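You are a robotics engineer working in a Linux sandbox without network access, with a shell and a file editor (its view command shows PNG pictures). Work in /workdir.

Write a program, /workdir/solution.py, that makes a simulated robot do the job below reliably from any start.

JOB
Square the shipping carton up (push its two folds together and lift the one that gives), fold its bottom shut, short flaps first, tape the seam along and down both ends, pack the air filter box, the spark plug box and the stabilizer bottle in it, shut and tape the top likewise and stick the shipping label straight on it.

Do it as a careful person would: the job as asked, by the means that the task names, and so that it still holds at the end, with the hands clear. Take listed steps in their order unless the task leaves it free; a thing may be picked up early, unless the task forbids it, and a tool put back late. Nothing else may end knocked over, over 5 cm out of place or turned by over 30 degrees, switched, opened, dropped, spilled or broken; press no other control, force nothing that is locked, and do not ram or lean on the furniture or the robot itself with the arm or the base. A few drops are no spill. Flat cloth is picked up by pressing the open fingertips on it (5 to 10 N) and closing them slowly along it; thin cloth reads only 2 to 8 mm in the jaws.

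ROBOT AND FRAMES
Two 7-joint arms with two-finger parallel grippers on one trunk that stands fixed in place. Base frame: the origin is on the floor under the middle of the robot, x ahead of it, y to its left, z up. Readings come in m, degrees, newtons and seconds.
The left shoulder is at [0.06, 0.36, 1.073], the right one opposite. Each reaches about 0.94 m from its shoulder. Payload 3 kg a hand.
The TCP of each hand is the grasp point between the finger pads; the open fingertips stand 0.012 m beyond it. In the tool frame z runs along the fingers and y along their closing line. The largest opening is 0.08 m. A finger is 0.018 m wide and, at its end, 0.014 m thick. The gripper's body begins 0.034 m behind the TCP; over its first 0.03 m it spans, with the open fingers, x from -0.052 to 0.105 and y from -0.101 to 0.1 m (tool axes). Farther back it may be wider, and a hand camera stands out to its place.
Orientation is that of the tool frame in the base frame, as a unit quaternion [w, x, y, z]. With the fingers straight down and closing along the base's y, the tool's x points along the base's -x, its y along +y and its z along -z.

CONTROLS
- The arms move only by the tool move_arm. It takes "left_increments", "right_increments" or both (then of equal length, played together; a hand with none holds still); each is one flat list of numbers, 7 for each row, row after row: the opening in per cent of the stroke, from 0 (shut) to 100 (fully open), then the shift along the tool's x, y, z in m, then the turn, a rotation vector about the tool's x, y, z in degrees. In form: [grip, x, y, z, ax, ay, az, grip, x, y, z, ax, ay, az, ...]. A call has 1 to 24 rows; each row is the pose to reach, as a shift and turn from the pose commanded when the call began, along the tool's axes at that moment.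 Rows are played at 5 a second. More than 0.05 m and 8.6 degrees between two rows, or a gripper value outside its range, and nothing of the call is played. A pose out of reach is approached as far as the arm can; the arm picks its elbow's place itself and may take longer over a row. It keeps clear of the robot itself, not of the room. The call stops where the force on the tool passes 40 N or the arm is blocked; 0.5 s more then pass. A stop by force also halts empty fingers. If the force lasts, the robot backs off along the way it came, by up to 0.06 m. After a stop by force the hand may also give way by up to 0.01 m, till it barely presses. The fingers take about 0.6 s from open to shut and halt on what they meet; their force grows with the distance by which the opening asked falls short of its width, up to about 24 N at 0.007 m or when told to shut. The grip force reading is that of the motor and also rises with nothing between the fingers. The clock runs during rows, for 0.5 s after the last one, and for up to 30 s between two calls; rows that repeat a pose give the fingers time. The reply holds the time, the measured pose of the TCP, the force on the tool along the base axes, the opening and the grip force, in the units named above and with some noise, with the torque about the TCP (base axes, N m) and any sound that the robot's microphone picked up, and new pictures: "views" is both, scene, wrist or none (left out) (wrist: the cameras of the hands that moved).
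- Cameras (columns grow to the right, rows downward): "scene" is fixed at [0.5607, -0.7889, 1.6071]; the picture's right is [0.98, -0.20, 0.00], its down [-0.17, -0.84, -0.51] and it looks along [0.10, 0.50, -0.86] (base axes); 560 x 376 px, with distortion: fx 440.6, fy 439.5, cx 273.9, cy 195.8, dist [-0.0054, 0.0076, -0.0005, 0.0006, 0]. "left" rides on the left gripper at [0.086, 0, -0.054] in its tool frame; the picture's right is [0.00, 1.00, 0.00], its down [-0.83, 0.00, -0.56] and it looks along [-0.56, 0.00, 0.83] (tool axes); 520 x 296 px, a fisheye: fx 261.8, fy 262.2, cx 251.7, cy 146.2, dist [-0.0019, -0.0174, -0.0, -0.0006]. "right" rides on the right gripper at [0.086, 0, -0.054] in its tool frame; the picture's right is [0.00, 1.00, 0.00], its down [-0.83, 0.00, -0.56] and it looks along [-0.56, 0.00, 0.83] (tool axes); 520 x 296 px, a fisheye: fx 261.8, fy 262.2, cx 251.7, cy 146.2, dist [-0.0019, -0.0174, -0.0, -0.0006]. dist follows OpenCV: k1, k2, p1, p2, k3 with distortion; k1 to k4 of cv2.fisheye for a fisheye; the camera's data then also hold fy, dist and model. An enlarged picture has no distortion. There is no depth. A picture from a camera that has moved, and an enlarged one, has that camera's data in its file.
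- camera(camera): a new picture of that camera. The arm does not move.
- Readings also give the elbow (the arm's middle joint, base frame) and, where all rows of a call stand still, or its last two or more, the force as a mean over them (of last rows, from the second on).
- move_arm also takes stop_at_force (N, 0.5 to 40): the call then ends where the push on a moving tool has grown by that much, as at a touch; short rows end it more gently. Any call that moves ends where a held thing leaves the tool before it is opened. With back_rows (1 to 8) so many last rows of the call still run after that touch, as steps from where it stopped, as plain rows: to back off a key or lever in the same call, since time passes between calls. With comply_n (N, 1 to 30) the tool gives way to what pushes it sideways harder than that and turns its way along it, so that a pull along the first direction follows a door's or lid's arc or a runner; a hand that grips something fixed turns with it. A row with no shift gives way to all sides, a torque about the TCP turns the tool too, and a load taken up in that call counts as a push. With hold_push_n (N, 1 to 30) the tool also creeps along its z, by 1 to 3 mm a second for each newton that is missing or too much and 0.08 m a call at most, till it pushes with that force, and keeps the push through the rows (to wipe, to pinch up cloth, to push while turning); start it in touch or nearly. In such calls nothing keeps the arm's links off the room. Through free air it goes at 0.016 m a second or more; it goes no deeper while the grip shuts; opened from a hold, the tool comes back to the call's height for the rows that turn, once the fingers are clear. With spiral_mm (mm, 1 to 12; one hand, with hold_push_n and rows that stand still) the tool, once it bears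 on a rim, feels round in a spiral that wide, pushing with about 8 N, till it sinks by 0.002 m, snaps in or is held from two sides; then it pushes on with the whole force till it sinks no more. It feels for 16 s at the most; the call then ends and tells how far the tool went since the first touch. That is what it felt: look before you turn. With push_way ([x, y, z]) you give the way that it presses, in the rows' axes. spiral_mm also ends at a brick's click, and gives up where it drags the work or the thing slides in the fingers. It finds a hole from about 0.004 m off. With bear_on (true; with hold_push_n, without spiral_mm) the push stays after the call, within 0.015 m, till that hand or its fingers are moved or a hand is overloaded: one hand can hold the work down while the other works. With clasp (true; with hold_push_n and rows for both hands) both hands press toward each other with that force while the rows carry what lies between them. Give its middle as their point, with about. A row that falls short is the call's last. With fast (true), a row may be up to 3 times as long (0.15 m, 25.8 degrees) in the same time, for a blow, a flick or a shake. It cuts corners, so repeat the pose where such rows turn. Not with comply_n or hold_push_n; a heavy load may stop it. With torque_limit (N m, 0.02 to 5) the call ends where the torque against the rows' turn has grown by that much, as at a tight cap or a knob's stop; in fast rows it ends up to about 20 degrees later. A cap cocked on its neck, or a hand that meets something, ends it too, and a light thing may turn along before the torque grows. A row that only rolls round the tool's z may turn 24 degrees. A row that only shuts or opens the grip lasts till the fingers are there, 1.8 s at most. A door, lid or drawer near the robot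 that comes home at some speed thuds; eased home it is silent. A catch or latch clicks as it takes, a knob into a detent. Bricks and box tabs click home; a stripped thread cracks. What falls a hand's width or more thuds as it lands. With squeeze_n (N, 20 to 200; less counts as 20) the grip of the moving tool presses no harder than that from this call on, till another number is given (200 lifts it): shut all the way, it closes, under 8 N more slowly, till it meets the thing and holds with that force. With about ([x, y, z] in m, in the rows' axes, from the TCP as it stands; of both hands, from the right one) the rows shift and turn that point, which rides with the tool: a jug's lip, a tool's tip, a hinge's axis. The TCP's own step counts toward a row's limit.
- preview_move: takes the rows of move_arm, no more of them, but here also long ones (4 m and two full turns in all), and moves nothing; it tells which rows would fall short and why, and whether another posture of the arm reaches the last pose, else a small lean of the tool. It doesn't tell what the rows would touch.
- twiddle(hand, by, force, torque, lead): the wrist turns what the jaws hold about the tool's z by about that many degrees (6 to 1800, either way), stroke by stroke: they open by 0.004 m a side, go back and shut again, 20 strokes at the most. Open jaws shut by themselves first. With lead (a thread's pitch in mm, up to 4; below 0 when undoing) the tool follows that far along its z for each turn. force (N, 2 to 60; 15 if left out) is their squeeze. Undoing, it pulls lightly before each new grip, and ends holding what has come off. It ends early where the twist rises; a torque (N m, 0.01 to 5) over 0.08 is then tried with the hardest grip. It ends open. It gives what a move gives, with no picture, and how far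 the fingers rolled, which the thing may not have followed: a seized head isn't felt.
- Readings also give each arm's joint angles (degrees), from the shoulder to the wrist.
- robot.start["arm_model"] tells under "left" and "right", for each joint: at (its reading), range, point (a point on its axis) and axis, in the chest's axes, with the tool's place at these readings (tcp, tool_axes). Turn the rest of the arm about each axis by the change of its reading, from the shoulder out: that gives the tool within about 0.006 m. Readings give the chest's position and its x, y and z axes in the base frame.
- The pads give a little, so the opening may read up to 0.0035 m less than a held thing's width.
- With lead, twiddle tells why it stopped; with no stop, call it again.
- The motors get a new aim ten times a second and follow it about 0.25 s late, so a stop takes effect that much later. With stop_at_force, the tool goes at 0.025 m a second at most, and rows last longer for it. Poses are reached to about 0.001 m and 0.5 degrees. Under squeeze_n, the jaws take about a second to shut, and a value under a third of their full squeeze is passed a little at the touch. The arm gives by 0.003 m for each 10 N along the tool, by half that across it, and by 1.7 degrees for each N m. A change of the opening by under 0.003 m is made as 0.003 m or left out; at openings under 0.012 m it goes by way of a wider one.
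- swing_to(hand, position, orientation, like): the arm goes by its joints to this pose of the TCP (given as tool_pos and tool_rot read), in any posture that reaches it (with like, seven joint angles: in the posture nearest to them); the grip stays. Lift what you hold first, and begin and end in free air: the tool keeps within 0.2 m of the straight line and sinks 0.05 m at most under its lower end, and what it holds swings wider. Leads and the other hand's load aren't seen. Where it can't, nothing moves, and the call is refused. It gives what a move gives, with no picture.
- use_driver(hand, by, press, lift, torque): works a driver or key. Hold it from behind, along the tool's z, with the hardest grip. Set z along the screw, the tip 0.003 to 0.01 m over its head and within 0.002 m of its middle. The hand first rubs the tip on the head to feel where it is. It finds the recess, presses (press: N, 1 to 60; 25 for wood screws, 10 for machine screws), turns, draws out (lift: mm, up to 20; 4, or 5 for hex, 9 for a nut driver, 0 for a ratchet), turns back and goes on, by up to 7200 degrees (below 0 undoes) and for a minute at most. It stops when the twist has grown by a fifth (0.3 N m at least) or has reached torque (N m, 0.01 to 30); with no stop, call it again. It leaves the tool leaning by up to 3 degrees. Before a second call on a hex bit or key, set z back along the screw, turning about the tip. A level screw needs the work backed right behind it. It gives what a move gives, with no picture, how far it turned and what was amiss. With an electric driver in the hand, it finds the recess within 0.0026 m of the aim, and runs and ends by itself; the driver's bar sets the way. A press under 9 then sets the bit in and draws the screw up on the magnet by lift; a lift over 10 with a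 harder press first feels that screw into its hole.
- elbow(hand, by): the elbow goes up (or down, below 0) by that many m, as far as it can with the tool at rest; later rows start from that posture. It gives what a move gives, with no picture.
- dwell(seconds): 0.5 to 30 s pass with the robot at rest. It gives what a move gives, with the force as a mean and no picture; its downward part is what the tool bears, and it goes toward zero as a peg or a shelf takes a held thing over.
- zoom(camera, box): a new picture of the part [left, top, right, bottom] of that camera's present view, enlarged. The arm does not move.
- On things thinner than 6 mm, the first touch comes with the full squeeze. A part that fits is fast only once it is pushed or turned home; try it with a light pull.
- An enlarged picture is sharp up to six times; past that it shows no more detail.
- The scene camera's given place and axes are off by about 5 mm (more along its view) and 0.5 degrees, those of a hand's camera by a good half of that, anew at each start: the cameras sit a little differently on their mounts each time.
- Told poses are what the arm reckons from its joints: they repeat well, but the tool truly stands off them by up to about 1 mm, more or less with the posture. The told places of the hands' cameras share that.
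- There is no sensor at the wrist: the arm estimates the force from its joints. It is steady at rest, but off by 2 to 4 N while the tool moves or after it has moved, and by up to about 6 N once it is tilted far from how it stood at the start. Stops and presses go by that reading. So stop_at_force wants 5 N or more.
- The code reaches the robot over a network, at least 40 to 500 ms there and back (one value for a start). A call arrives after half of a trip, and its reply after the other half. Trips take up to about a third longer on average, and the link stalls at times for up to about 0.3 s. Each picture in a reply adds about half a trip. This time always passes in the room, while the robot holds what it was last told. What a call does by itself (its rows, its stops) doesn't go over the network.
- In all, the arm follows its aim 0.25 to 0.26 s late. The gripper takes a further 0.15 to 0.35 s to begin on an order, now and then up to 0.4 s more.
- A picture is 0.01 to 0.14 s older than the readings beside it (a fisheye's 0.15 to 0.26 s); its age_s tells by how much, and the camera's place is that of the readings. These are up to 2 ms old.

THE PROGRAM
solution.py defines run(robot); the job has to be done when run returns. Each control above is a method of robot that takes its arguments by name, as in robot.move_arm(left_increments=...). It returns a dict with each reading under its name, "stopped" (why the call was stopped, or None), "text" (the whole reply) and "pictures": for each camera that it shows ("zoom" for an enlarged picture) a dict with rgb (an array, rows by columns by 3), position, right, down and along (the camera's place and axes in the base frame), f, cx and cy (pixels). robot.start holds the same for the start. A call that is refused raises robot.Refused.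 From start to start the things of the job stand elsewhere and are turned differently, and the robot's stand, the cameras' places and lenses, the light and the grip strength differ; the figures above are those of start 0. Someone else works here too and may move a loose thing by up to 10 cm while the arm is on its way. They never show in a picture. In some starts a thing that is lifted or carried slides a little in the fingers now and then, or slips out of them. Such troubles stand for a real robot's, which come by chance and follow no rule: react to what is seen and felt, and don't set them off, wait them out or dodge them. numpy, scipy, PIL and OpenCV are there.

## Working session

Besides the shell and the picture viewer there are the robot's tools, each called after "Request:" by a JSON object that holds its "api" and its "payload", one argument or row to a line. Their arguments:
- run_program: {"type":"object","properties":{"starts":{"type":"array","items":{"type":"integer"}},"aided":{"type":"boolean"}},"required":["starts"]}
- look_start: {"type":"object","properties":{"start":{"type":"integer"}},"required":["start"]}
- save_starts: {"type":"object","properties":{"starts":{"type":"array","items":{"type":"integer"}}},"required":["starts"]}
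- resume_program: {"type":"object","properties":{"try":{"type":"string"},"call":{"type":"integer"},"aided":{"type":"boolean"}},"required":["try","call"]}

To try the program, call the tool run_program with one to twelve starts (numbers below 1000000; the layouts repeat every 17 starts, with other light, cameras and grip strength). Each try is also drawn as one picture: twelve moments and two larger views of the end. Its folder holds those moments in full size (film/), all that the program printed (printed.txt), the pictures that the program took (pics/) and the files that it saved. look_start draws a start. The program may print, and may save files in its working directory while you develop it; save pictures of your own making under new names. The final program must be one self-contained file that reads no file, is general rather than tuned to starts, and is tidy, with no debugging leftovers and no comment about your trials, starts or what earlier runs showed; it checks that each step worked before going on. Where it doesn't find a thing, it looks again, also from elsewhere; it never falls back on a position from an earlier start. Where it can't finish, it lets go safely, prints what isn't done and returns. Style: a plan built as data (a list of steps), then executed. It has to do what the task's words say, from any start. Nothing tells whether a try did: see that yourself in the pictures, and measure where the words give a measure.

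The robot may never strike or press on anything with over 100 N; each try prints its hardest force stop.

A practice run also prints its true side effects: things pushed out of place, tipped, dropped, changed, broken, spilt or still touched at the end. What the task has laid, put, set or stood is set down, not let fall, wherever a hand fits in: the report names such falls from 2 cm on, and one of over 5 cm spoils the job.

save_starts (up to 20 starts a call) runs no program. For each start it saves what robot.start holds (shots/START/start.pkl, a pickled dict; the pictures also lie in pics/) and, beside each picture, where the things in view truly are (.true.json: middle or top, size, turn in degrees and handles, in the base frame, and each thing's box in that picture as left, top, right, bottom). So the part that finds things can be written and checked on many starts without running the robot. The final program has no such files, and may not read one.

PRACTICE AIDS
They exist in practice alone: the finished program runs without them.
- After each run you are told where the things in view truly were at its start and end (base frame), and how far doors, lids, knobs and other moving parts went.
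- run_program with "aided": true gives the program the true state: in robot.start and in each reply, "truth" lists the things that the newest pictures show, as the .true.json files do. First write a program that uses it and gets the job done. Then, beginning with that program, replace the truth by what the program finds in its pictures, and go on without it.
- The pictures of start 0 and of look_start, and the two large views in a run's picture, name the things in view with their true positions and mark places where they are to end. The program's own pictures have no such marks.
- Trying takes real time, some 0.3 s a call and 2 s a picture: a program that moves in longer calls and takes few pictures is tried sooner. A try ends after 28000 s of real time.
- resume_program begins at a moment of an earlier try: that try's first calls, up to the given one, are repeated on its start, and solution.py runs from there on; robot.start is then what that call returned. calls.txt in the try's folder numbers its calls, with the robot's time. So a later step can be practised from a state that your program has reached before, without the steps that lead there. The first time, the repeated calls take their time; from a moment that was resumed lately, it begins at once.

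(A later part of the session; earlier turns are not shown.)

```bash
cd /workdir; cat src/g_things.py src/h_moves.py
```

```text
# ---------------------------------------------------------------- the things on the table

UPRIGHT = np.eye(3)
ON_EDGE, ON_END = frame(X, Z), frame(Z, Y)
AIR_FILTER, SPARK_PLUG, BOTTLE = GOODS = "air filter box", "spark plug box", "stabilizer bottle"
GUN, FEEDER, LABEL, LEAFLET = "tape gun", "label feeder", "shipping label", "leaflet"
LEAFLET_SLOPE = blend(X, Z, 62)
ROLLER = np.array([0.143, -0.053, 0.0])

# solids, of which the first `painted` have the colour; stances as (axes, height); yaws to try;
# how far the thing's middle may lie from a spot of its colour
Kind = namedtuple("Kind", "solids painted paint stances yaws span", defaults=[0.03])


def white(r, g, b):
    return (b > 1.3) & (b > 0.78 * r)


KINDS = {
    AIR_FILTER: Kind([block(0 * X, UPRIGHT, 0.0575, 0.027, 0.016)], 1, lambda r, g, b: b > 1.7 * r,
                     [(UPRIGHT, 0.016), (ON_EDGE, 0.027), (ON_END, 0.0575)], (0, 45, 90, 135)),
    SPARK_PLUG: Kind([block(0 * X, UPRIGHT, 0.045, 0.013, 0.013)], 1, lambda r, g, b: (b < 0.42 * g) & (g > 0.72 * r),
                     [(UPRIGHT, 0.013), (ON_END, 0.045)], (0, 45, 90, 135)),
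    BOTTLE: Kind([drum(-0.015 * Z, UPRIGHT, 0.021, 0.0245), drum(0.032 * Z, UPRIGHT, 0.0125, 0.0075)], 1,
                 lambda r, g, b: (g > 1.3 * r) & (g > 1.2 * b),
                 [(UPRIGHT, 0.0395), (ON_END, 0.021)], range(0, 360, 45)),
    GUN: Kind([Box(np.array([-0.09, -0.0155, 0]), frame(Y, Z), np.array([0.012, 0.018, 0.063]), True),
               drum([0.036, 0.01, 0.0245], UPRIGHT, 0.038, 0.0005), drum([0.036, 0.01, -0.001], UPRIGHT, 0.0535, 0.025),
               drum(ROLLER, UPRIGHT, 0.0123, 0.026)], 2, lambda r, g, b: (r > 2.1 * g) & (r > 2 * b) & (b > 0.6 * g),
              [(UPRIGHT, 0.029)], (-45, 0, 45), 0.11),
    FEEDER: Kind([block(0 * X, UPRIGHT, 0.057, 0.038, 0.0002), block([0.026, 0, -0.038], UPRIGHT, 0.059, 0.06, 0.037)],
                 1, white, [(UPRIGHT, 0.075)], (-45, 0, 45)),
    LABEL: Kind([block(0 * X, UPRIGHT, 0.057, 0.038, 0.0002)], 1, white, [(UPRIGHT, 0)], (0, 45, 90, 135)),
    LEAFLET: Kind([block(0 * X, frame(LEAFLET_SLOPE, Y), 0.1485, 0.21, 0.0005)], 1, white,
                  [(UPRIGHT, 0.1485 * LEAFLET_SLOPE[2])], (0,), (0.12, 0.2))}


class Thing:
    """A rigid thing of a known kind, with its middle c and its axes M."""

    def __init__(self, name, c, M):
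        self.name, self.c, self.M = name, np.array(c, float), M
        self.kind, self.pose = KINDS[name], Pose(self.c, M)

    def moved(self, dx, dy, turn):
        return Thing(self.name, self.c + [dx, dy, 0], level(turn) @ self.M)

    def solids(self):
        return [s._replace(c=self.c + self.M @ s.c, R=self.M @ s.R) for s in self.kind.solids]

    def skin(self):
        return np.vstack([skin(solid) for solid in self.solids()])

    def likeness(self, views):
        """How well the pictures bear the thing out, by its outline and its colour: about 1.4 at best."""
        solids = self.solids()
        share, count = agreement(views, solids, 0.004)
        contrast, pixels = np.array([view.stands_out(solids[:self.kind.painted], self.kind.paint) for view in views]).T
        return share * count / (count + 10) + contrast @ np.sqrt(pixels) / (np.sqrt(pixels).sum() + 1e-9)


def snapped(views, thing, spacing=0.004):
    """The thing shifted and turned a little, till it lies on the pictures' edges."""
    return thing.moved(*fit(views, lambda v: thing.moved(*v).solids(), [0, 0, 0], [0.01, 0.01, 6], spacing))


def find(name, views, places, base=TABLE):
    """The best match for a thing near any of the places, and its likeness."""
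    kind, matches = KINDS[name], [(0, None)]
    size = np.ptp(Thing(name, 0 * X, UPRIGHT).skin(), axis=0).max()
    turns = np.linspace(-22.5, 22.5, int(size / 0.016) + 2)
    for place in places:
        near = [view for view in views if view.sees(place + 0.02 * np.array([X, -X, Y, -Y])).sum() > 1]
        near = sorted(near, key=lambda view: np.linalg.norm(view.p - place))[:3]
        for (M, height), yaw in itertools.product(kind.stances if near else (), kind.yaws):
            thing = Thing(name, at_height(place, base + height), level(yaw) @ M)
            if name == BOTTLE and M is UPRIGHT and yaw:
                continue
            for shift in scan(near, thing.solids(), thing.c, kind.span, turns, 1 + (size > 0.2), 0.005, size / 20):
                match = snapped(near, thing.moved(*shift))
                matches.append((match.likeness(near), match))
    return max(matches, key=lambda match: match[0])


def coloured_places(name, views, base=TABLE):
    """The places within the arms' reach that show a thing's colour."""
    kind, places = KINDS[name], []
    for view in views:
        for spot in view.spots(kind.paint, base + kind.stances[0][1]):
            if 0.5 < spot[0] < 1 and -0.9 < spot[1] < 0.35 and all(np.linalg.norm(spot - place) > 0.03 for place in places):
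                places.append(spot)
    return places


def table_front(views):
    """The x of the table's front edge."""
    edge = block([0.54, -0.25, TABLE], UPRIGHT, 0.0002, 0.45, 0.0002)
    return edge.c[0] + scan(views, [edge], edge.c, (0.1, 0), np.arange(-5, 5.1, 0.5), 1, 0.003)[0][0]


def flap_angle(views, carton, k):
    """The angle at which the pictures show a flap."""
    solids, scores = carton.solids(), {}
    for angle in range(-75, 103, 3):
        solids[4 + k] = carton.flap_panel(k, angle)
        scores[angle] = (sum(view.support(*view.outline(solids, 0.008, [4 + k])[2:]).sum() for view in views)
                         - 0.03 * min(abs(angle - carton.flaps[k]), 50))
    return max(scores, key=scores.get)


def fitted_carton(views, carton):
    """The carton as the pictures show it, if it is nearly as given, and how well they bear it out."""
    def varied(v):
        changed = carton.moved(*v[:3]).changed(skew=carton.skew + v[3], flaps=carton.flaps + flaps_free * v[4:])
        return changed.posed(changed.c, changed.M)

    flaps_free = carton.u[2] > 0.9 and not carton.is_shut()
    for flap_spread in (6, 4) if flaps_free else (4,):
        carton = varied(fit(views, lambda v: varied(v).solids(), np.zeros(8), [0.01, 0.01, 5, 4] + [flap_spread] * 4))
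        if flap_spread == 6:
            for k in range(4):
                carton = carton.folded([k], flap_angle(views, carton, k))
    share, count = agreement(views, carton.solids())
    return share * count / (count + 20), carton


def find_carton(views, guesses, span, turn):
    """The best match for the carton, in one of the guessed states and within a span and a turn of it."""
    matches = [fitted_carton(views, guess.moved(*shift)) for guess in guesses
               for shift in scan(views, guess.solids(), guess.c, span, np.arange(-turn, turn + 1, 2.5), 2)]
    return max(matches, key=lambda match: match[0])


# ---------------------------------------------------------------- strokes of the hands

# Waypoints for one hand or both, in m and degrees a row, with rows of rest at the end.  A push of
# `limit` N means a jam; a stroke with `gauge` presses the fingertips on the table to feel its height.
Stroke = namedtuple("Stroke", "left right step turn hold limit gauge", defaults=[None, None, 0.018, 8, 1, None, False])


def pair(sides, pose_for, stages, **pace):
    """A stroke through some stages in which each hand works on its own side of the carton."""
    return Stroke(*([pose_for(k, *np.atleast_1d(stage)) for stage in stages] for k in sides), **pace)


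def path_of(hand, strokes):
    return [pose for stroke in strokes for pose in getattr(stroke, hand) or ()]


def edge_at(point, R, grip):
    """The pose that puts the fingertips' edge on the camera's side at a point."""
    return Pose(point - R @ FINGERTIP, R, grip)


def way(carton, to, lift):
    """The carton on its way to another place or stance, so far over the table."""
    over = [carton.posed(pose.p, pose.R).pose for pose in [carton.pose] + interpolate(carton.pose, to.pose, 12)]
    return [shifted(pose, lift * Z) for pose in over] + over[-1:]


def carried(pose, carton, to, lift):
    return [compose(stage, relative(carton.pose, pose)) for stage in way(carton, to, lift)]


def dragging(carton, to):
    """Both fingertips of the right hand press on the flat carton and slide it along."""
    press = Pose(at_height(carton.c + 0.02 * carton.a, TABLE + 0.019), level(carton.yaw + 90) @ DOWN, 100)
    path = carried(press, carton, to, 0)
    return [Stroke(right=[shifted(press, 0.02 * Z)]), Stroke(right=[press], step=0.005, hold=2),
            Stroke(right=path, step=0.012, turn=3), Stroke(right=[shifted(path[-1], 0.04 * Z)])]


# By the walls' angle: the left hand's lean, its height on the wall, and how far the carton slides along.
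RISING = np.array([(20, 10, 0.004, 0), (26, 15, 0.0055, 0), (32, 22, 0.0075, 0.005), (40, 30, 0.01, 0.01),
                   (48, 38, 0.013, 0.02), (56, 45, 0.016, 0.03), (64, 52, 0.024, 0.04), (72, 58, 0.032, 0.05),
                   (80, 64, 0.04, 0.05), (90, 70, 0.045, 0.05)])


def squared(carton):
    slide = RISING[-1, 3] - np.interp(carton.skew, RISING[:, 0], RISING[:, 3])
    return lying(carton.wall(2) + slide * carton.a, carton.yaw, 90)


def squaring(carton, to):
    """Push the folds together, lift the right one and bend the walls past square, so that they stay."""
    a = carton.a
    left_fold, right_fold = (at_height(carton.wall(2), TABLE) + along * a for along in (-0.11, 0.26))

    def edge(k, point, lean):
        out = (-a, a)[k]
        return edge_at(point, aim(-blend(Z, out, lean), -out), 60)

    def flat(k, inward, up):
        if k == 0:
            return edge(0, left_fold + inward * a + (0.003 + up) * Z, 8)
        return edge(1, right_fold - inward * a + (0.0088 + up) * Z, 12)

    def rising(k, angle, out=0.0, up=0.0):
        lean, height, slide = (np.interp(angle, RISING[:, 0], column) for column in RISING.T[1:])
        middle, wall = at_height(to.c, TABLE + 0.0035 + up) + (slide - RISING[-1, 3]) * a, blend(a, Z, angle)
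        if k == 0:
            point = middle - (0.107 + out) * a + (height - 0.0035) / wall[2] * wall + CARD * blend(Z, -a, angle)
            return edge(0, point, lean)
        return edge(1, middle + (0.11 + out) * a + 0.15 * wall - (0.006 * Z if angle > 50 else 0.002 * a), 12)

    if carton.skew < 12:
        start = [pair((0, 1), flat, [(-0.008, 0.012)]),
                 Stroke([flat(0, -0.008, -0.003)], [flat(1, -0.008, -0.0076)], step=0.004, hold=2, gauge=True),
                 pair((0, 1), flat, [(-0.008, 0)], step=0.004, hold=2),
                 pair((0, 1), flat, [(0.015, 0)], step=0.002, hold=2),
                 Stroke(right=[flat(1, 0.015, 0.03)], step=0.003)]
    else:
        first = max(20, carton.skew)
        up = 0.0085 if first > 50 else 0.001
        start = [pair((0, 1), rising, [(first, 0.02, up)]),
                 pair((0, 1), rising, [(first, -0.003, up), (first, -0.002, 0)], step=0.004)]
    aside = rising(0, 90, 0.12, 0.15)._replace(R=rising(0, 50).R)
    return start + [
        pair((0, 1), rising, [angle for angle in RISING[:, 0] if angle > min(carton.skew, 89)], step=0.008),
        Stroke(left=[rising(0, 90, 0.03, 0.02), aside], step=0.03),
        Stroke(right=[rising(1, angle) for angle in (100, 110, 120, 130)], step=0.008, hold=60),
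        Stroke(right=[rising(1, angle, 0.03, 0.02) for angle in (130, 110, 90)], step=0.012),
        Stroke(right=[rising(1, 90, 0.06, 0.05)])]


def clasping(carton, to, sides, offset, camera):
    """Clasp two opposite walls between the hands and tip the carton over."""
    def hold(k, away):
        out = carton.outward(k)
        return edge_at(carton.wall(k) + offset + (CARD + away) * out, aim(-blend(out, camera, 13), camera), 50)

    tight, loose, clear = ([carried(hold(k, away), carton, to, 0.012) for k in sides] for away in (-0.0045, 0.02, 0.035))
    return [pair(sides, hold, [0.02]), pair(sides, hold, [-0.0045], step=0.006, hold=2),
            Stroke(*(path[:1] for path in tight), step=0.006),
            Stroke(*(path[1:-1] for path in tight), step=0.01, turn=4),
            Stroke(*(path[-1:] for path in tight), step=0.004, hold=2),
            Stroke(*([near[-1], shifted(far[-1], 0.04 * Z)] for near, far in zip(loose, clear)))]


def edge_pinch(carton, k, angle, grip, aside=0.0, slant=0):
    """The jaws over the free edge of a long flap, the camera toward -a and slanted that way."""
    hinge, along, normal = carton.flap(k, angle)
    p = hinge + (FLAP - 0.014) * along + CARD / 2 * normal + aside * carton.a
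    return Pose(p, aim(-blend(along, -carton.a, slant), -carton.a), grip)


def by_the_flap(carton, to, hand, lift, aside, slant):
    """Carry the carton by its -n long flap."""
    pinch = edge_pinch(carton, 2, carton.flaps[2], 50, aside, slant)
    path = carried(gripping(pinch, 0), carton, to, lift)
    loose = gripping(path[-1], 50)
    return [Stroke(**{hand: poses}, **pace) for poses, pace in (
        ([backed(pinch, 0.045)], {}), ([pinch], {}), ([gripping(pinch, 0)], dict(hold=5)),
        (path[:-1], dict(turn=5)), (path[-1:], dict(step=0.006)), ([loose], dict(hold=4)), ([backed(loose, 0.05)], {}))]


def carrying(carton, to):
    """Bring the carton to another place or stance in the way that its present stance allows."""
    if carton.skew < 12:
        return dragging(carton, to)
    if abs(carton.n[2]) > 0.9:
        return clasping(carton, to, SHORT, 0.03 * carton.n + 0.018 * carton.u, blend(carton.n, carton.u, 54))
    if carton.u[2] < -0.9:
        return clasping(carton, to, LONG, -0.055 * carton.a - 0.012 * carton.u, blend(-carton.u, -carton.a, 40))
    if abs(carton.a[2]) > 0.9:
        return by_the_flap(carton, to, "left", 0.012, -0.06, 35)
    return by_the_flap(carton, to, "right", 0.002, 0, 0)


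def pushing(carton, k, angle, radius, lean, camera):
    """The open hand leaning outward, its inmost fingertip corners on a flap's outer face."""
    hinge, along, normal = carton.flap(k, angle)
    out = carton.outward(k)
    R = aim(-blend(Z, out, lean), camera)
    corners = np.array([(x, side * y, z) for side in (-1, 1) if side * R[:, 1] @ out < 0.1
                        for x in (-.009, .009) for y in (0.04, 0.054) for z in (0.0123, 0)]) @ R.T
    heights = corners @ normal
    weights = np.exp((heights.min() - heights) / 0.001)
    spot = weights @ corners / weights.sum()
    return Pose(hinge + radius * along - spot + (CARD + spot @ normal - heights.min()) * normal, R, 100)


def creasing_short(carton, _):
    """Push both short flaps far inward and hold them there, so that they spring back to shut."""
    def push(k, angle, out=0.0, up=0.0):
        radius, lean = np.interp(angle, [0, 60, 135], [0.062, 0.05, 0.04]), np.interp(angle, [-45, 0, 135], [62, 45, 25])
        return shifted(pushing(carton, k, angle, radius, lean, -carton.n), out * carton.outward(k) + up * Z - 0.015 * carton.n)

    first = carton.flaps[:2].min() - 8
    return [pair(SHORT, push, [(first, 0.03, 0.01)]), pair(SHORT, push, np.linspace(first, 135, 14), step=0.01),
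            pair(SHORT, push, [141, 147], step=0.004, hold=75),
            pair(SHORT, push, [135, 115, 100, 80, 60, (40, 0.02, 0.03)])]


def creasing_long(carton, _):
    """Push both long flaps down on the short ones; they spring back half way."""
    def push(k, angle, away=0.0):
        radius, lean = np.interp(angle, [0, 76], [0.06, 0.05]), np.interp(angle, [-30, 0, 76], [55, 50, 40])
        return shifted(pushing(carton, k, angle, radius, lean, carton.outward(k)), away * (carton.outward(k) + Z))

    first = carton.flaps[2:].min() - 12
    return [pair((3, 2), push, [(first, 0.01)]), pair((3, 2), push, [first, first + 20], step=0.008),
            pair((3, 2), push, np.linspace(first + 20, 84, 9), step=0.005, hold=0, limit=24),
            pair((3, 2), push, [84], hold=40), pair((3, 2), push, [60, 40, 25, (25, 0.03)])]


def spreading(carton, sides, widest):
    """Bend two opposite flaps outward with the fingertips, from within."""
    def press(k, angle, back=0.0):
        hinge, along, _ = carton.flap(k, angle)
        out = carton.outward(k)
        return backed(edge_at(hinge + 0.058 * along, aim(-blend(Z, out, 25), out), 60), back)

    first = carton.flaps[list(sides)].max() + 14
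    return [pair(sides, press, [(first, 0.05)]), pair(sides, press, [first], step=0.015),
            pair(sides, press, np.linspace(first, widest, 9), step=0.01, hold=10),
            pair(sides, press, [*np.linspace(widest, -15, 6), (-15, 0.05)], step=0.015)]


def spreading_short(carton, _):
    return spreading(carton, SHORT, -82)


def spreading_long(carton, _):
    return spreading(carton, (3, 2), -88)


def raising_long(carton, _):
    """Pinch both spread long flaps and roll them up again."""
    def pinch(k, share, grip, back=0.0):
        angle = carton.flaps[k] + share * (-2 - carton.flaps[k])
        return backed(edge_pinch(carton, k, angle, grip, *((0.068, 0), (-0.068, 20))[k - 2]), back)

    return [pair((3, 2), pinch, [(0, 50, 0.045)]), pair((3, 2), pinch, [(0, 50)]),
            pair((3, 2), pinch, [(0, 0)], hold=5),
            pair((3, 2), pinch, [(share, 0) for share in np.linspace(0, 1, 7)], turn=5, hold=8),
            pair((3, 2), pinch, [(0.75, 0)], turn=5), pair((3, 2), pinch, [(0.75, 50)], hold=4),
            pair((3, 2), pinch, [(0.75, 50, 0.05)])]


def straddling(carton):
    """The left hand brings both long flaps down, one fingertip on each, near the -a end."""
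    def pose(angle, half, press=0.0):
        c, s = cos_sin(angle)
        height = HALF[2] + ((HALF[1] - half) * c + CARD) / s - press
        R = aim(-blend(Z, -carton.a, 35), -carton.a)
        return edge_at(carton.c - 0.07 * carton.a + height * Z, R, grip_for(2 * half))

    return [Stroke([pose(30, 0.04, -0.02)]),
            Stroke([pose(*stage) for stage in ((30, 0.04), (40, 0.04), (50, 0.036), (60, 0.03), (75, 0.022),
                                               (90, 0.018), (90, 0.018, 0.008))], step=0.006)]


def holding_down(carton, press):
    """Both left fingertips on the +n long flap beside the tape's lane, the hand leaning away from it."""
    point = carton.c - 0.02 * carton.a + 0.055 * carton.n + (OUTER[2] - press) * Z
    return edge_at(point, aim(-blend(Z, carton.n, 45), carton.n), 100)


GUN_GRASP = Pose(np.array([-0.041, -0.0155, 0.004]), DOWN, 0)


def rolling(carton, along, height, tilt):
    """The gun's frame with it upright in the lane, its roller so far toward -a and over the top."""
    G = frame(blend(-Z, -carton.a, tilt), blend(carton.a, -Z, tilt))
    return Pose(carton.c - along * carton.a + (OUTER[2] + 0.002 + height) * Z - G @ ROLLER, G)


def pressing(carton, along, tilt, force):
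    """As rolling, with the roller on the top, allowing for how the arm gives."""
    stiff, soft = blend(-Z, -carton.a, tilt + 11.5), blend(carton.a, -Z, tilt + 11.5)
    return shifted(rolling(carton, along, 0.01, tilt), -force * (0.00036 * stiff[2] * stiff + 0.0018 * soft[2] * soft))


def taping(carton, _):
    """In outline, where the hands go while they tape."""
    lane = [(-0.14, 0.03, -10), (-0.14, -0.05, -10), (-0.114, 0.005, -10), (0.1, 0.005, -15), (0.13, 0.005, -45),
            (0.125, -0.056, -60), (0.125, -0.056, -38), (0.15, 0.04, -45)]
    return straddling(carton) + [Stroke([holding_down(carton, 0)], [compose(rolling(carton, *at), GUN_GRASP) for at in lane])]


# Where each good is let go: along the carton, over the table, and the hand's roll in degrees.
SLOTS = {AIR_FILTER: (-0.025, 0.053, -20), SPARK_PLUG: (0.038, 0.053, 25), BOTTLE: (0.01, 0.0795, 0)}


def lowering(carton, along, height, roll, lean=18, across=-0.008):
    """The right hand in the open carton, its camera over the -n wall."""
    p = at_height(carton.c, TABLE + height) + along * carton.a + across * carton.n
    return Pose(p, rot(-carton.n, roll) @ aim(-blend(Z, carton.n, lean), -carton.n), 60)


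def packing(carton, _):
    """In outline, where the right hand goes while it packs."""
    return [Stroke(right=[lowering(carton, *slot) for slot in SLOTS.values()])]


def label_place(carton):
    return carton.c + OUTER[2] * Z + 0.036 * carton.n


def laying(carton):
    """The left hand lets the hanging label's far edge down on the top, and then the rest of it."""
    far = label_place(carton) + 0.054 * carton.a
    return [Pose(far - back * carton.a + height * Z, aim(blend(carton.a, -Z, pitch), -carton.n), 0)
            for back, height, pitch in ((0.077, 0.1, 32), (0.077, 0.07, 32), (0.088, 0.052, 34),
                                        (0.096, 0.036, 40), (0.097, 0.026, 46), (0.097, 0.022, 46))]


def labelling(carton, _):
    """In outline, where the left hand goes while it lays the label."""
    return [Stroke(laying(carton))]
```

```bash
cd /workdir; cat src/i_places.py src/j_bench.py
```

```text
# ---------------------------------------------------------------- choosing places

SHARED = np.array([0.68, -0.26, 0])  # about here both arms reach, and the feeder and the gun leave room
STRETCH = 0.705


def lowest(points):
    """Of the points over each small patch of the table, the lowest."""
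    points = points[np.argsort(points[:, 2])]
    return points[np.unique(np.round(points[:, :2] / 0.008), axis=0, return_index=True)[1]]


def rim(box):
    """Points along a box's edges."""
    return edge_samples(tuple(box.half), box.round, 0.02)[:, :3] @ box.R.T + box.c


def part(items, first, last):
    return items[int(first * len(items)):int(np.ceil(last * len(items)))]


def hands_sweep(strokes, span=(0, 1)):
    return [placed(hand_shape(pose.grip), pose) for hand in HANDS
            for pose in densify(part(path_of(hand, strokes), *span), 0.025)]


def sweep(strokes, carton, to, span=(0, 1)):
    """The points that the hands and the carton pass through."""
    stages = [carton.changed(c=pose.p, M=pose.R) for pose in way(carton, to, 0)[:-1]] + [to]
    return lowest(np.vstack(hands_sweep(strokes, span)
                            + [rim(solid) for stage in part(stages, *span) for solid in stage.solids()]))


def excess(value, easy, hard):
    """A cost that is 0 up to an easy value and 1 at a hard one, and steep beyond that."""
    share = np.maximum((value - easy) / (hard - easy), 0)
    return share ** 3 + 30 * np.maximum(share - 1, 0)


class Station:
    """The steps that are done in one place, from the carry that leads there to the one that leads away."""

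    def __init__(self, bench, carton, steps):
        self.bench, self.arms = bench, bench.rig.arms
        carton = carton.posed(SHARED, carton.M)
        self.first, self.paths, self.eases = steps[0].after(carton), [], {}
        points, feet = [], []
        for step in steps:
            to = step.after(carton)
            strokes = step.strokes(carton, to)
            span = (0.6, 1) if step is steps[0] else (0, 0.4) if step.strokes is carrying else (0, 1)
            points.append(sweep(strokes, carton, to, span))
            feet += [skin(Box(to.c, to.M, OUTER))] * (span[1] == 1)
            self.paths += [(hand, part(path_of(hand, strokes), *span)) for hand in HANDS if path_of(hand, strokes)]
            carton = to
        self.points, self.feet = lowest(np.vstack(points)), np.vstack(feet)
        self.tools = [(hand, np.array([pose.p for pose in path]), np.array([pose.R[:, 2] for pose in path]))
                      for hand, path in self.paths]

    def motion(self, dx, dy, turn):
        return Pose(self.first.c + [dx, dy, 0] - level(turn) @ self.first.c, level(turn))

    def strain(self, *shift):
        """What it costs in reach, and in overhang at the table's edge, to do the steps so far off."""
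        motion = self.motion(*shift)
        stretch = max(self.arms[hand].stretch(placed(places, motion), ways @ motion.R.T).max()
                      for hand, places, ways in self.tools)
        return excess(stretch, 0.64, STRETCH) + excess(self.bench.front - placed(self.feet, motion)[:, 0].min(), -0.02, 0.02)

    def crowding(self, *shift):
        """What it costs in nearness to the things that have to stay where they are."""
        return excess(clearance(placed(self.points, self.motion(*shift)), self.bench.solids(*GOODS)), 0.05, 0.008)

    def cramp(self, dx, dy, turn):
        """What it costs in nearness to the joints' limits."""
        cell = round(dx / 0.025), round(dy / 0.04), turn
        if cell not in self.eases:
            self.eases[cell] = min(self.bench.rig.best_ease(hand, [compose(self.motion(dx, dy, turn), pose) for pose in path])
                                   for hand, path in self.paths)
        return excess(self.eases[cell], 16, 3)

    def best_place(self):
        """The carton at the cheapest place; the costs that take long are reckoned only where they matter."""
        shifts = itertools.product(np.arange(-0.11, 0.09, 0.01), np.arange(-0.14, 0.11, 0.01), range(-20, 21, 5))
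        queue = sorted((np.sum(np.square(shift) / [0.1, 0.1, 2000]), 0, shift) for shift in shifts)
        costs = self.strain, self.crowding, self.cramp
        while True:
            cost, known, shift = heapq.heappop(queue)
            if known == len(costs):
                return self.first.moved(*shift)
            heapq.heappush(queue, (cost + costs[known](*shift), known + 1, shift))


# ---------------------------------------------------------------- keeping track of the table

PARKED = {"left": Pose(np.array([0.42, 0.42, 1.08]), DOWN, 100), "right": Pose(np.array([0.42, -0.62, 1.08]), DOWN, 100)}
# x, y, z and twist of the stops from which each hand's camera surveys the table
SURVEY = {"right": [(0.53, -0.33, 1.08, 0), (0.64, -0.15, 1.02, -70), (0.68, -0.52, 1.02, 70), (0.62, -0.56, 1.0, 0)],
          "left": [(0.56, -0.22, 1.03, 15), (0.66, -0.06, 1.02, -80), (0.64, 0.06, 1.0, 0)]}
SURE_OF_THING, SURE_OF_CARTON = 0.7, 0.42


def looking(target, towards, distance, dip):
    """The hand whose camera looks at a target from so far, toward a bearing and down by an angle."""
    R = aim(blend(heading(towards), -Z, dip + 34), -heading(towards))
    return Pose(target - distance * blend(heading(towards), -Z, dip) - R @ [0.086, 0, -0.054], R, 100)


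class Bench:
    """What is known of the table, kept up to date with the hands' cameras."""

    def __init__(self, rig):
        self.rig = rig
        self.mounts = {hand: np.zeros(6) for hand in HANDS}
        self.carton, self.front = None, None
        self.things, self.packed, self.doubted = {}, {}, set()

    def solids(self, *without):
        return [solid for name, thing in self.things.items() if name not in without for solid in thing.solids()]

    def obstacles(self, *without):
        return self.solids(*without) + (self.carton.bulk() if self.carton else [])

    def park(self, hand):
        if np.linalg.norm(self.rig.told[hand].p - PARKED[hand].p) > 0.01:
            self.rig.travel(hand, PARKED[hand], self.obstacles())

    def go(self, hand, pose, then=()):
        """Take one hand to a pose, after parking the other one if that is in its way."""
        points = [self.rig.outline(hand, stage) for stage in densify([pose, *then])]
        beyond = (pose.p[1] - self.rig.told[OTHER[hand]].p[1]) * (1 if hand == "right" else -1)
        if beyond > -0.15 or clearance(np.vstack(points), self.rig.other_hand(hand)) < 0.04:
            self.park(OTHER[hand])
        self.rig.travel(hand, pose, self.obstacles(), then)

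    def view(self, hand, pose=None):
        if pose:
            self.go(hand, pose)
        picture = self.rig.call("camera", camera=hand)["pictures"][hand]
        return View(picture, gripping(self.rig.pose(hand), grip_for(self.rig.gap(hand))), self.mounts[hand],
                    self.rig.other_hand(hand))

    def survey(self):
        """Find the flat carton, the table's edge and the other things, and how the cameras sit on the hands."""
        self.carton, self.things = None, {}
        offset = np.random.default_rng(int(self.rig.reading["clock"])).uniform(-0.03, 0.03, 3) * [1, 1, 0]
        views = []
        for hand, stops in SURVEY.items():
            self.park(OTHER[hand])
            views += [self.view(hand, Pose(np.array(stop[:3]) + offset, level(stop[3]) @ DOWN, 100)) for stop in stops]
        _, flat = find_carton(views, [lying(SHARED + [0.04, -0.07, 0], -90, 2)], (0.16, 0.22), 50)
        flat = lying(flat.c, flat.yaw, 2)

        def model(v):
            self.mounts["left"][:], self.mounts["right"][:] = v[3:9], v[9:]
            return flat.moved(*v[:3]).solids()

        best = fit(views, model, np.zeros(15), [0.02, 0.02, 5] + ([0.003] * 3 + [0.0055] * 3) * 2,
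                   reaches=(9, 7, 5, 3, 2, 2), noise=4)
        shares = [agreement([view], model(best)) for view in views]
        require(all(share > 0.35 for share, count in shares if count > 60), "the flat carton is not clearly seen")
        self.carton = flat.moved(*best[:3])
        self.front = table_front([view.behind(self.carton.solids()) for view in views])
        likeness, leaflet = find(LEAFLET, views, [np.array([1.05, -0.3, TABLE + 0.04])])
        if likeness > SURE_OF_THING:
            self.things[LEAFLET] = leaflet
        for name in (FEEDER, GUN, *GOODS):
            self.seek(name, views)

    def confirm(self, name, views):
        """Whether the pictures show a thing about where it is thought to be; its place is then corrected."""
        views = [view.behind(self.obstacles(name)) for view in views]
        match = snapped(views, self.things[name])
        if match.likeness(views) > SURE_OF_THING:
            self.things[name] = match
        return self.things[name] is match

    def locate(self, name, views):
        """Whether the pictures show a thing anywhere on the table."""
        if name in self.things and self.confirm(name, views):
            return True
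        views = [view.behind(self.obstacles(name)) for view in views]
        likeness, match = find(name, views, coloured_places(name, views))
        if likeness > SURE_OF_THING:
            self.things[name] = match
        return likeness > SURE_OF_THING

    def seek(self, name, views=()):
        """Find a thing in the given pictures, or else look for it: where it was, and then all over the table."""
        if views and self.locate(name, views):
            return
        last = self.things[name].c if name in self.things else at_height(SHARED, TABLE)
        targets = [np.array([x, y, TABLE]) for x in (0.62, 0.82) for y in (-0.7, -0.48, -0.26, -0.04, 0.18)]
        for target in sorted([last] + targets, key=lambda target: np.linalg.norm(target - last)):
            hand = HANDS[int(target[1] < -0.1)]
            pose = looking(at_height(target, TABLE), bearing(target - self.rig.arms[hand].shoulder), 0.4, 54)
            while clearance(self.rig.outline(hand, pose), self.obstacles()) < 0.03:
                pose = shifted(pose, 0.03 * Z)
            if self.locate(name, [self.view(hand, pose)]):
                return
        raise Trouble(f"the {name} is not to be seen")

    def look(self, *guesses):
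        """Find the carton, which should be in one of the guessed states, from both sides; then check the rest."""
        self.carton, before = guesses[0], self.carton
        if any(abs(guess.n[2]) > 0.9 for guess in guesses):
            guesses += tuple(lying(before.c, -90, skew) for skew in (2, 25, 40, 55, 70))
        for aside, distance in (60, 0.48), (35, 0.55), (80, 0.5):
            for hand, towards in zip(HANDS, (-aside, aside)):
                self.rig.travel(hand, looking(guesses[0].c, towards, distance, 44), self.obstacles() + before.bulk())
            views = [self.view(hand) for hand in HANDS]
            behind = [view.behind(self.solids()) for view in views]
            share, carton = fitted_carton(behind, guesses[0])
            if share < SURE_OF_CARTON + 0.1:
                share, carton = max((share, carton), find_carton(behind, guesses, 0.13, 45), key=lambda match: match[0])
            if share > SURE_OF_CARTON:
                self.carton = carton
                self.review(views)
                return views
        self.carton = before
        raise Trouble("the carton is not clearly seen")

    def review(self, views):
        """Look for the things that are in doubt, and for those that the pictures should show and don't."""
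        for name, thing in self.things.items():
            points = np.vstack([rim(solid) for solid in thing.solids()[:thing.kind.painted]])
            clear = [view.behind(self.obstacles(name)) for view in views if np.linalg.norm(view.p - thing.c) < 0.65]
            clear = [view for view in clear if view.sees(points).mean() > 0.85]
            if clear and name != LEAFLET and max(thing.likeness(clear), snapped(clear, thing).likeness(clear)) < 0.45:
                self.doubted.add(name)
        for name in sorted(self.doubted):
            self.seek(name, views)
            self.doubted.remove(name)
```

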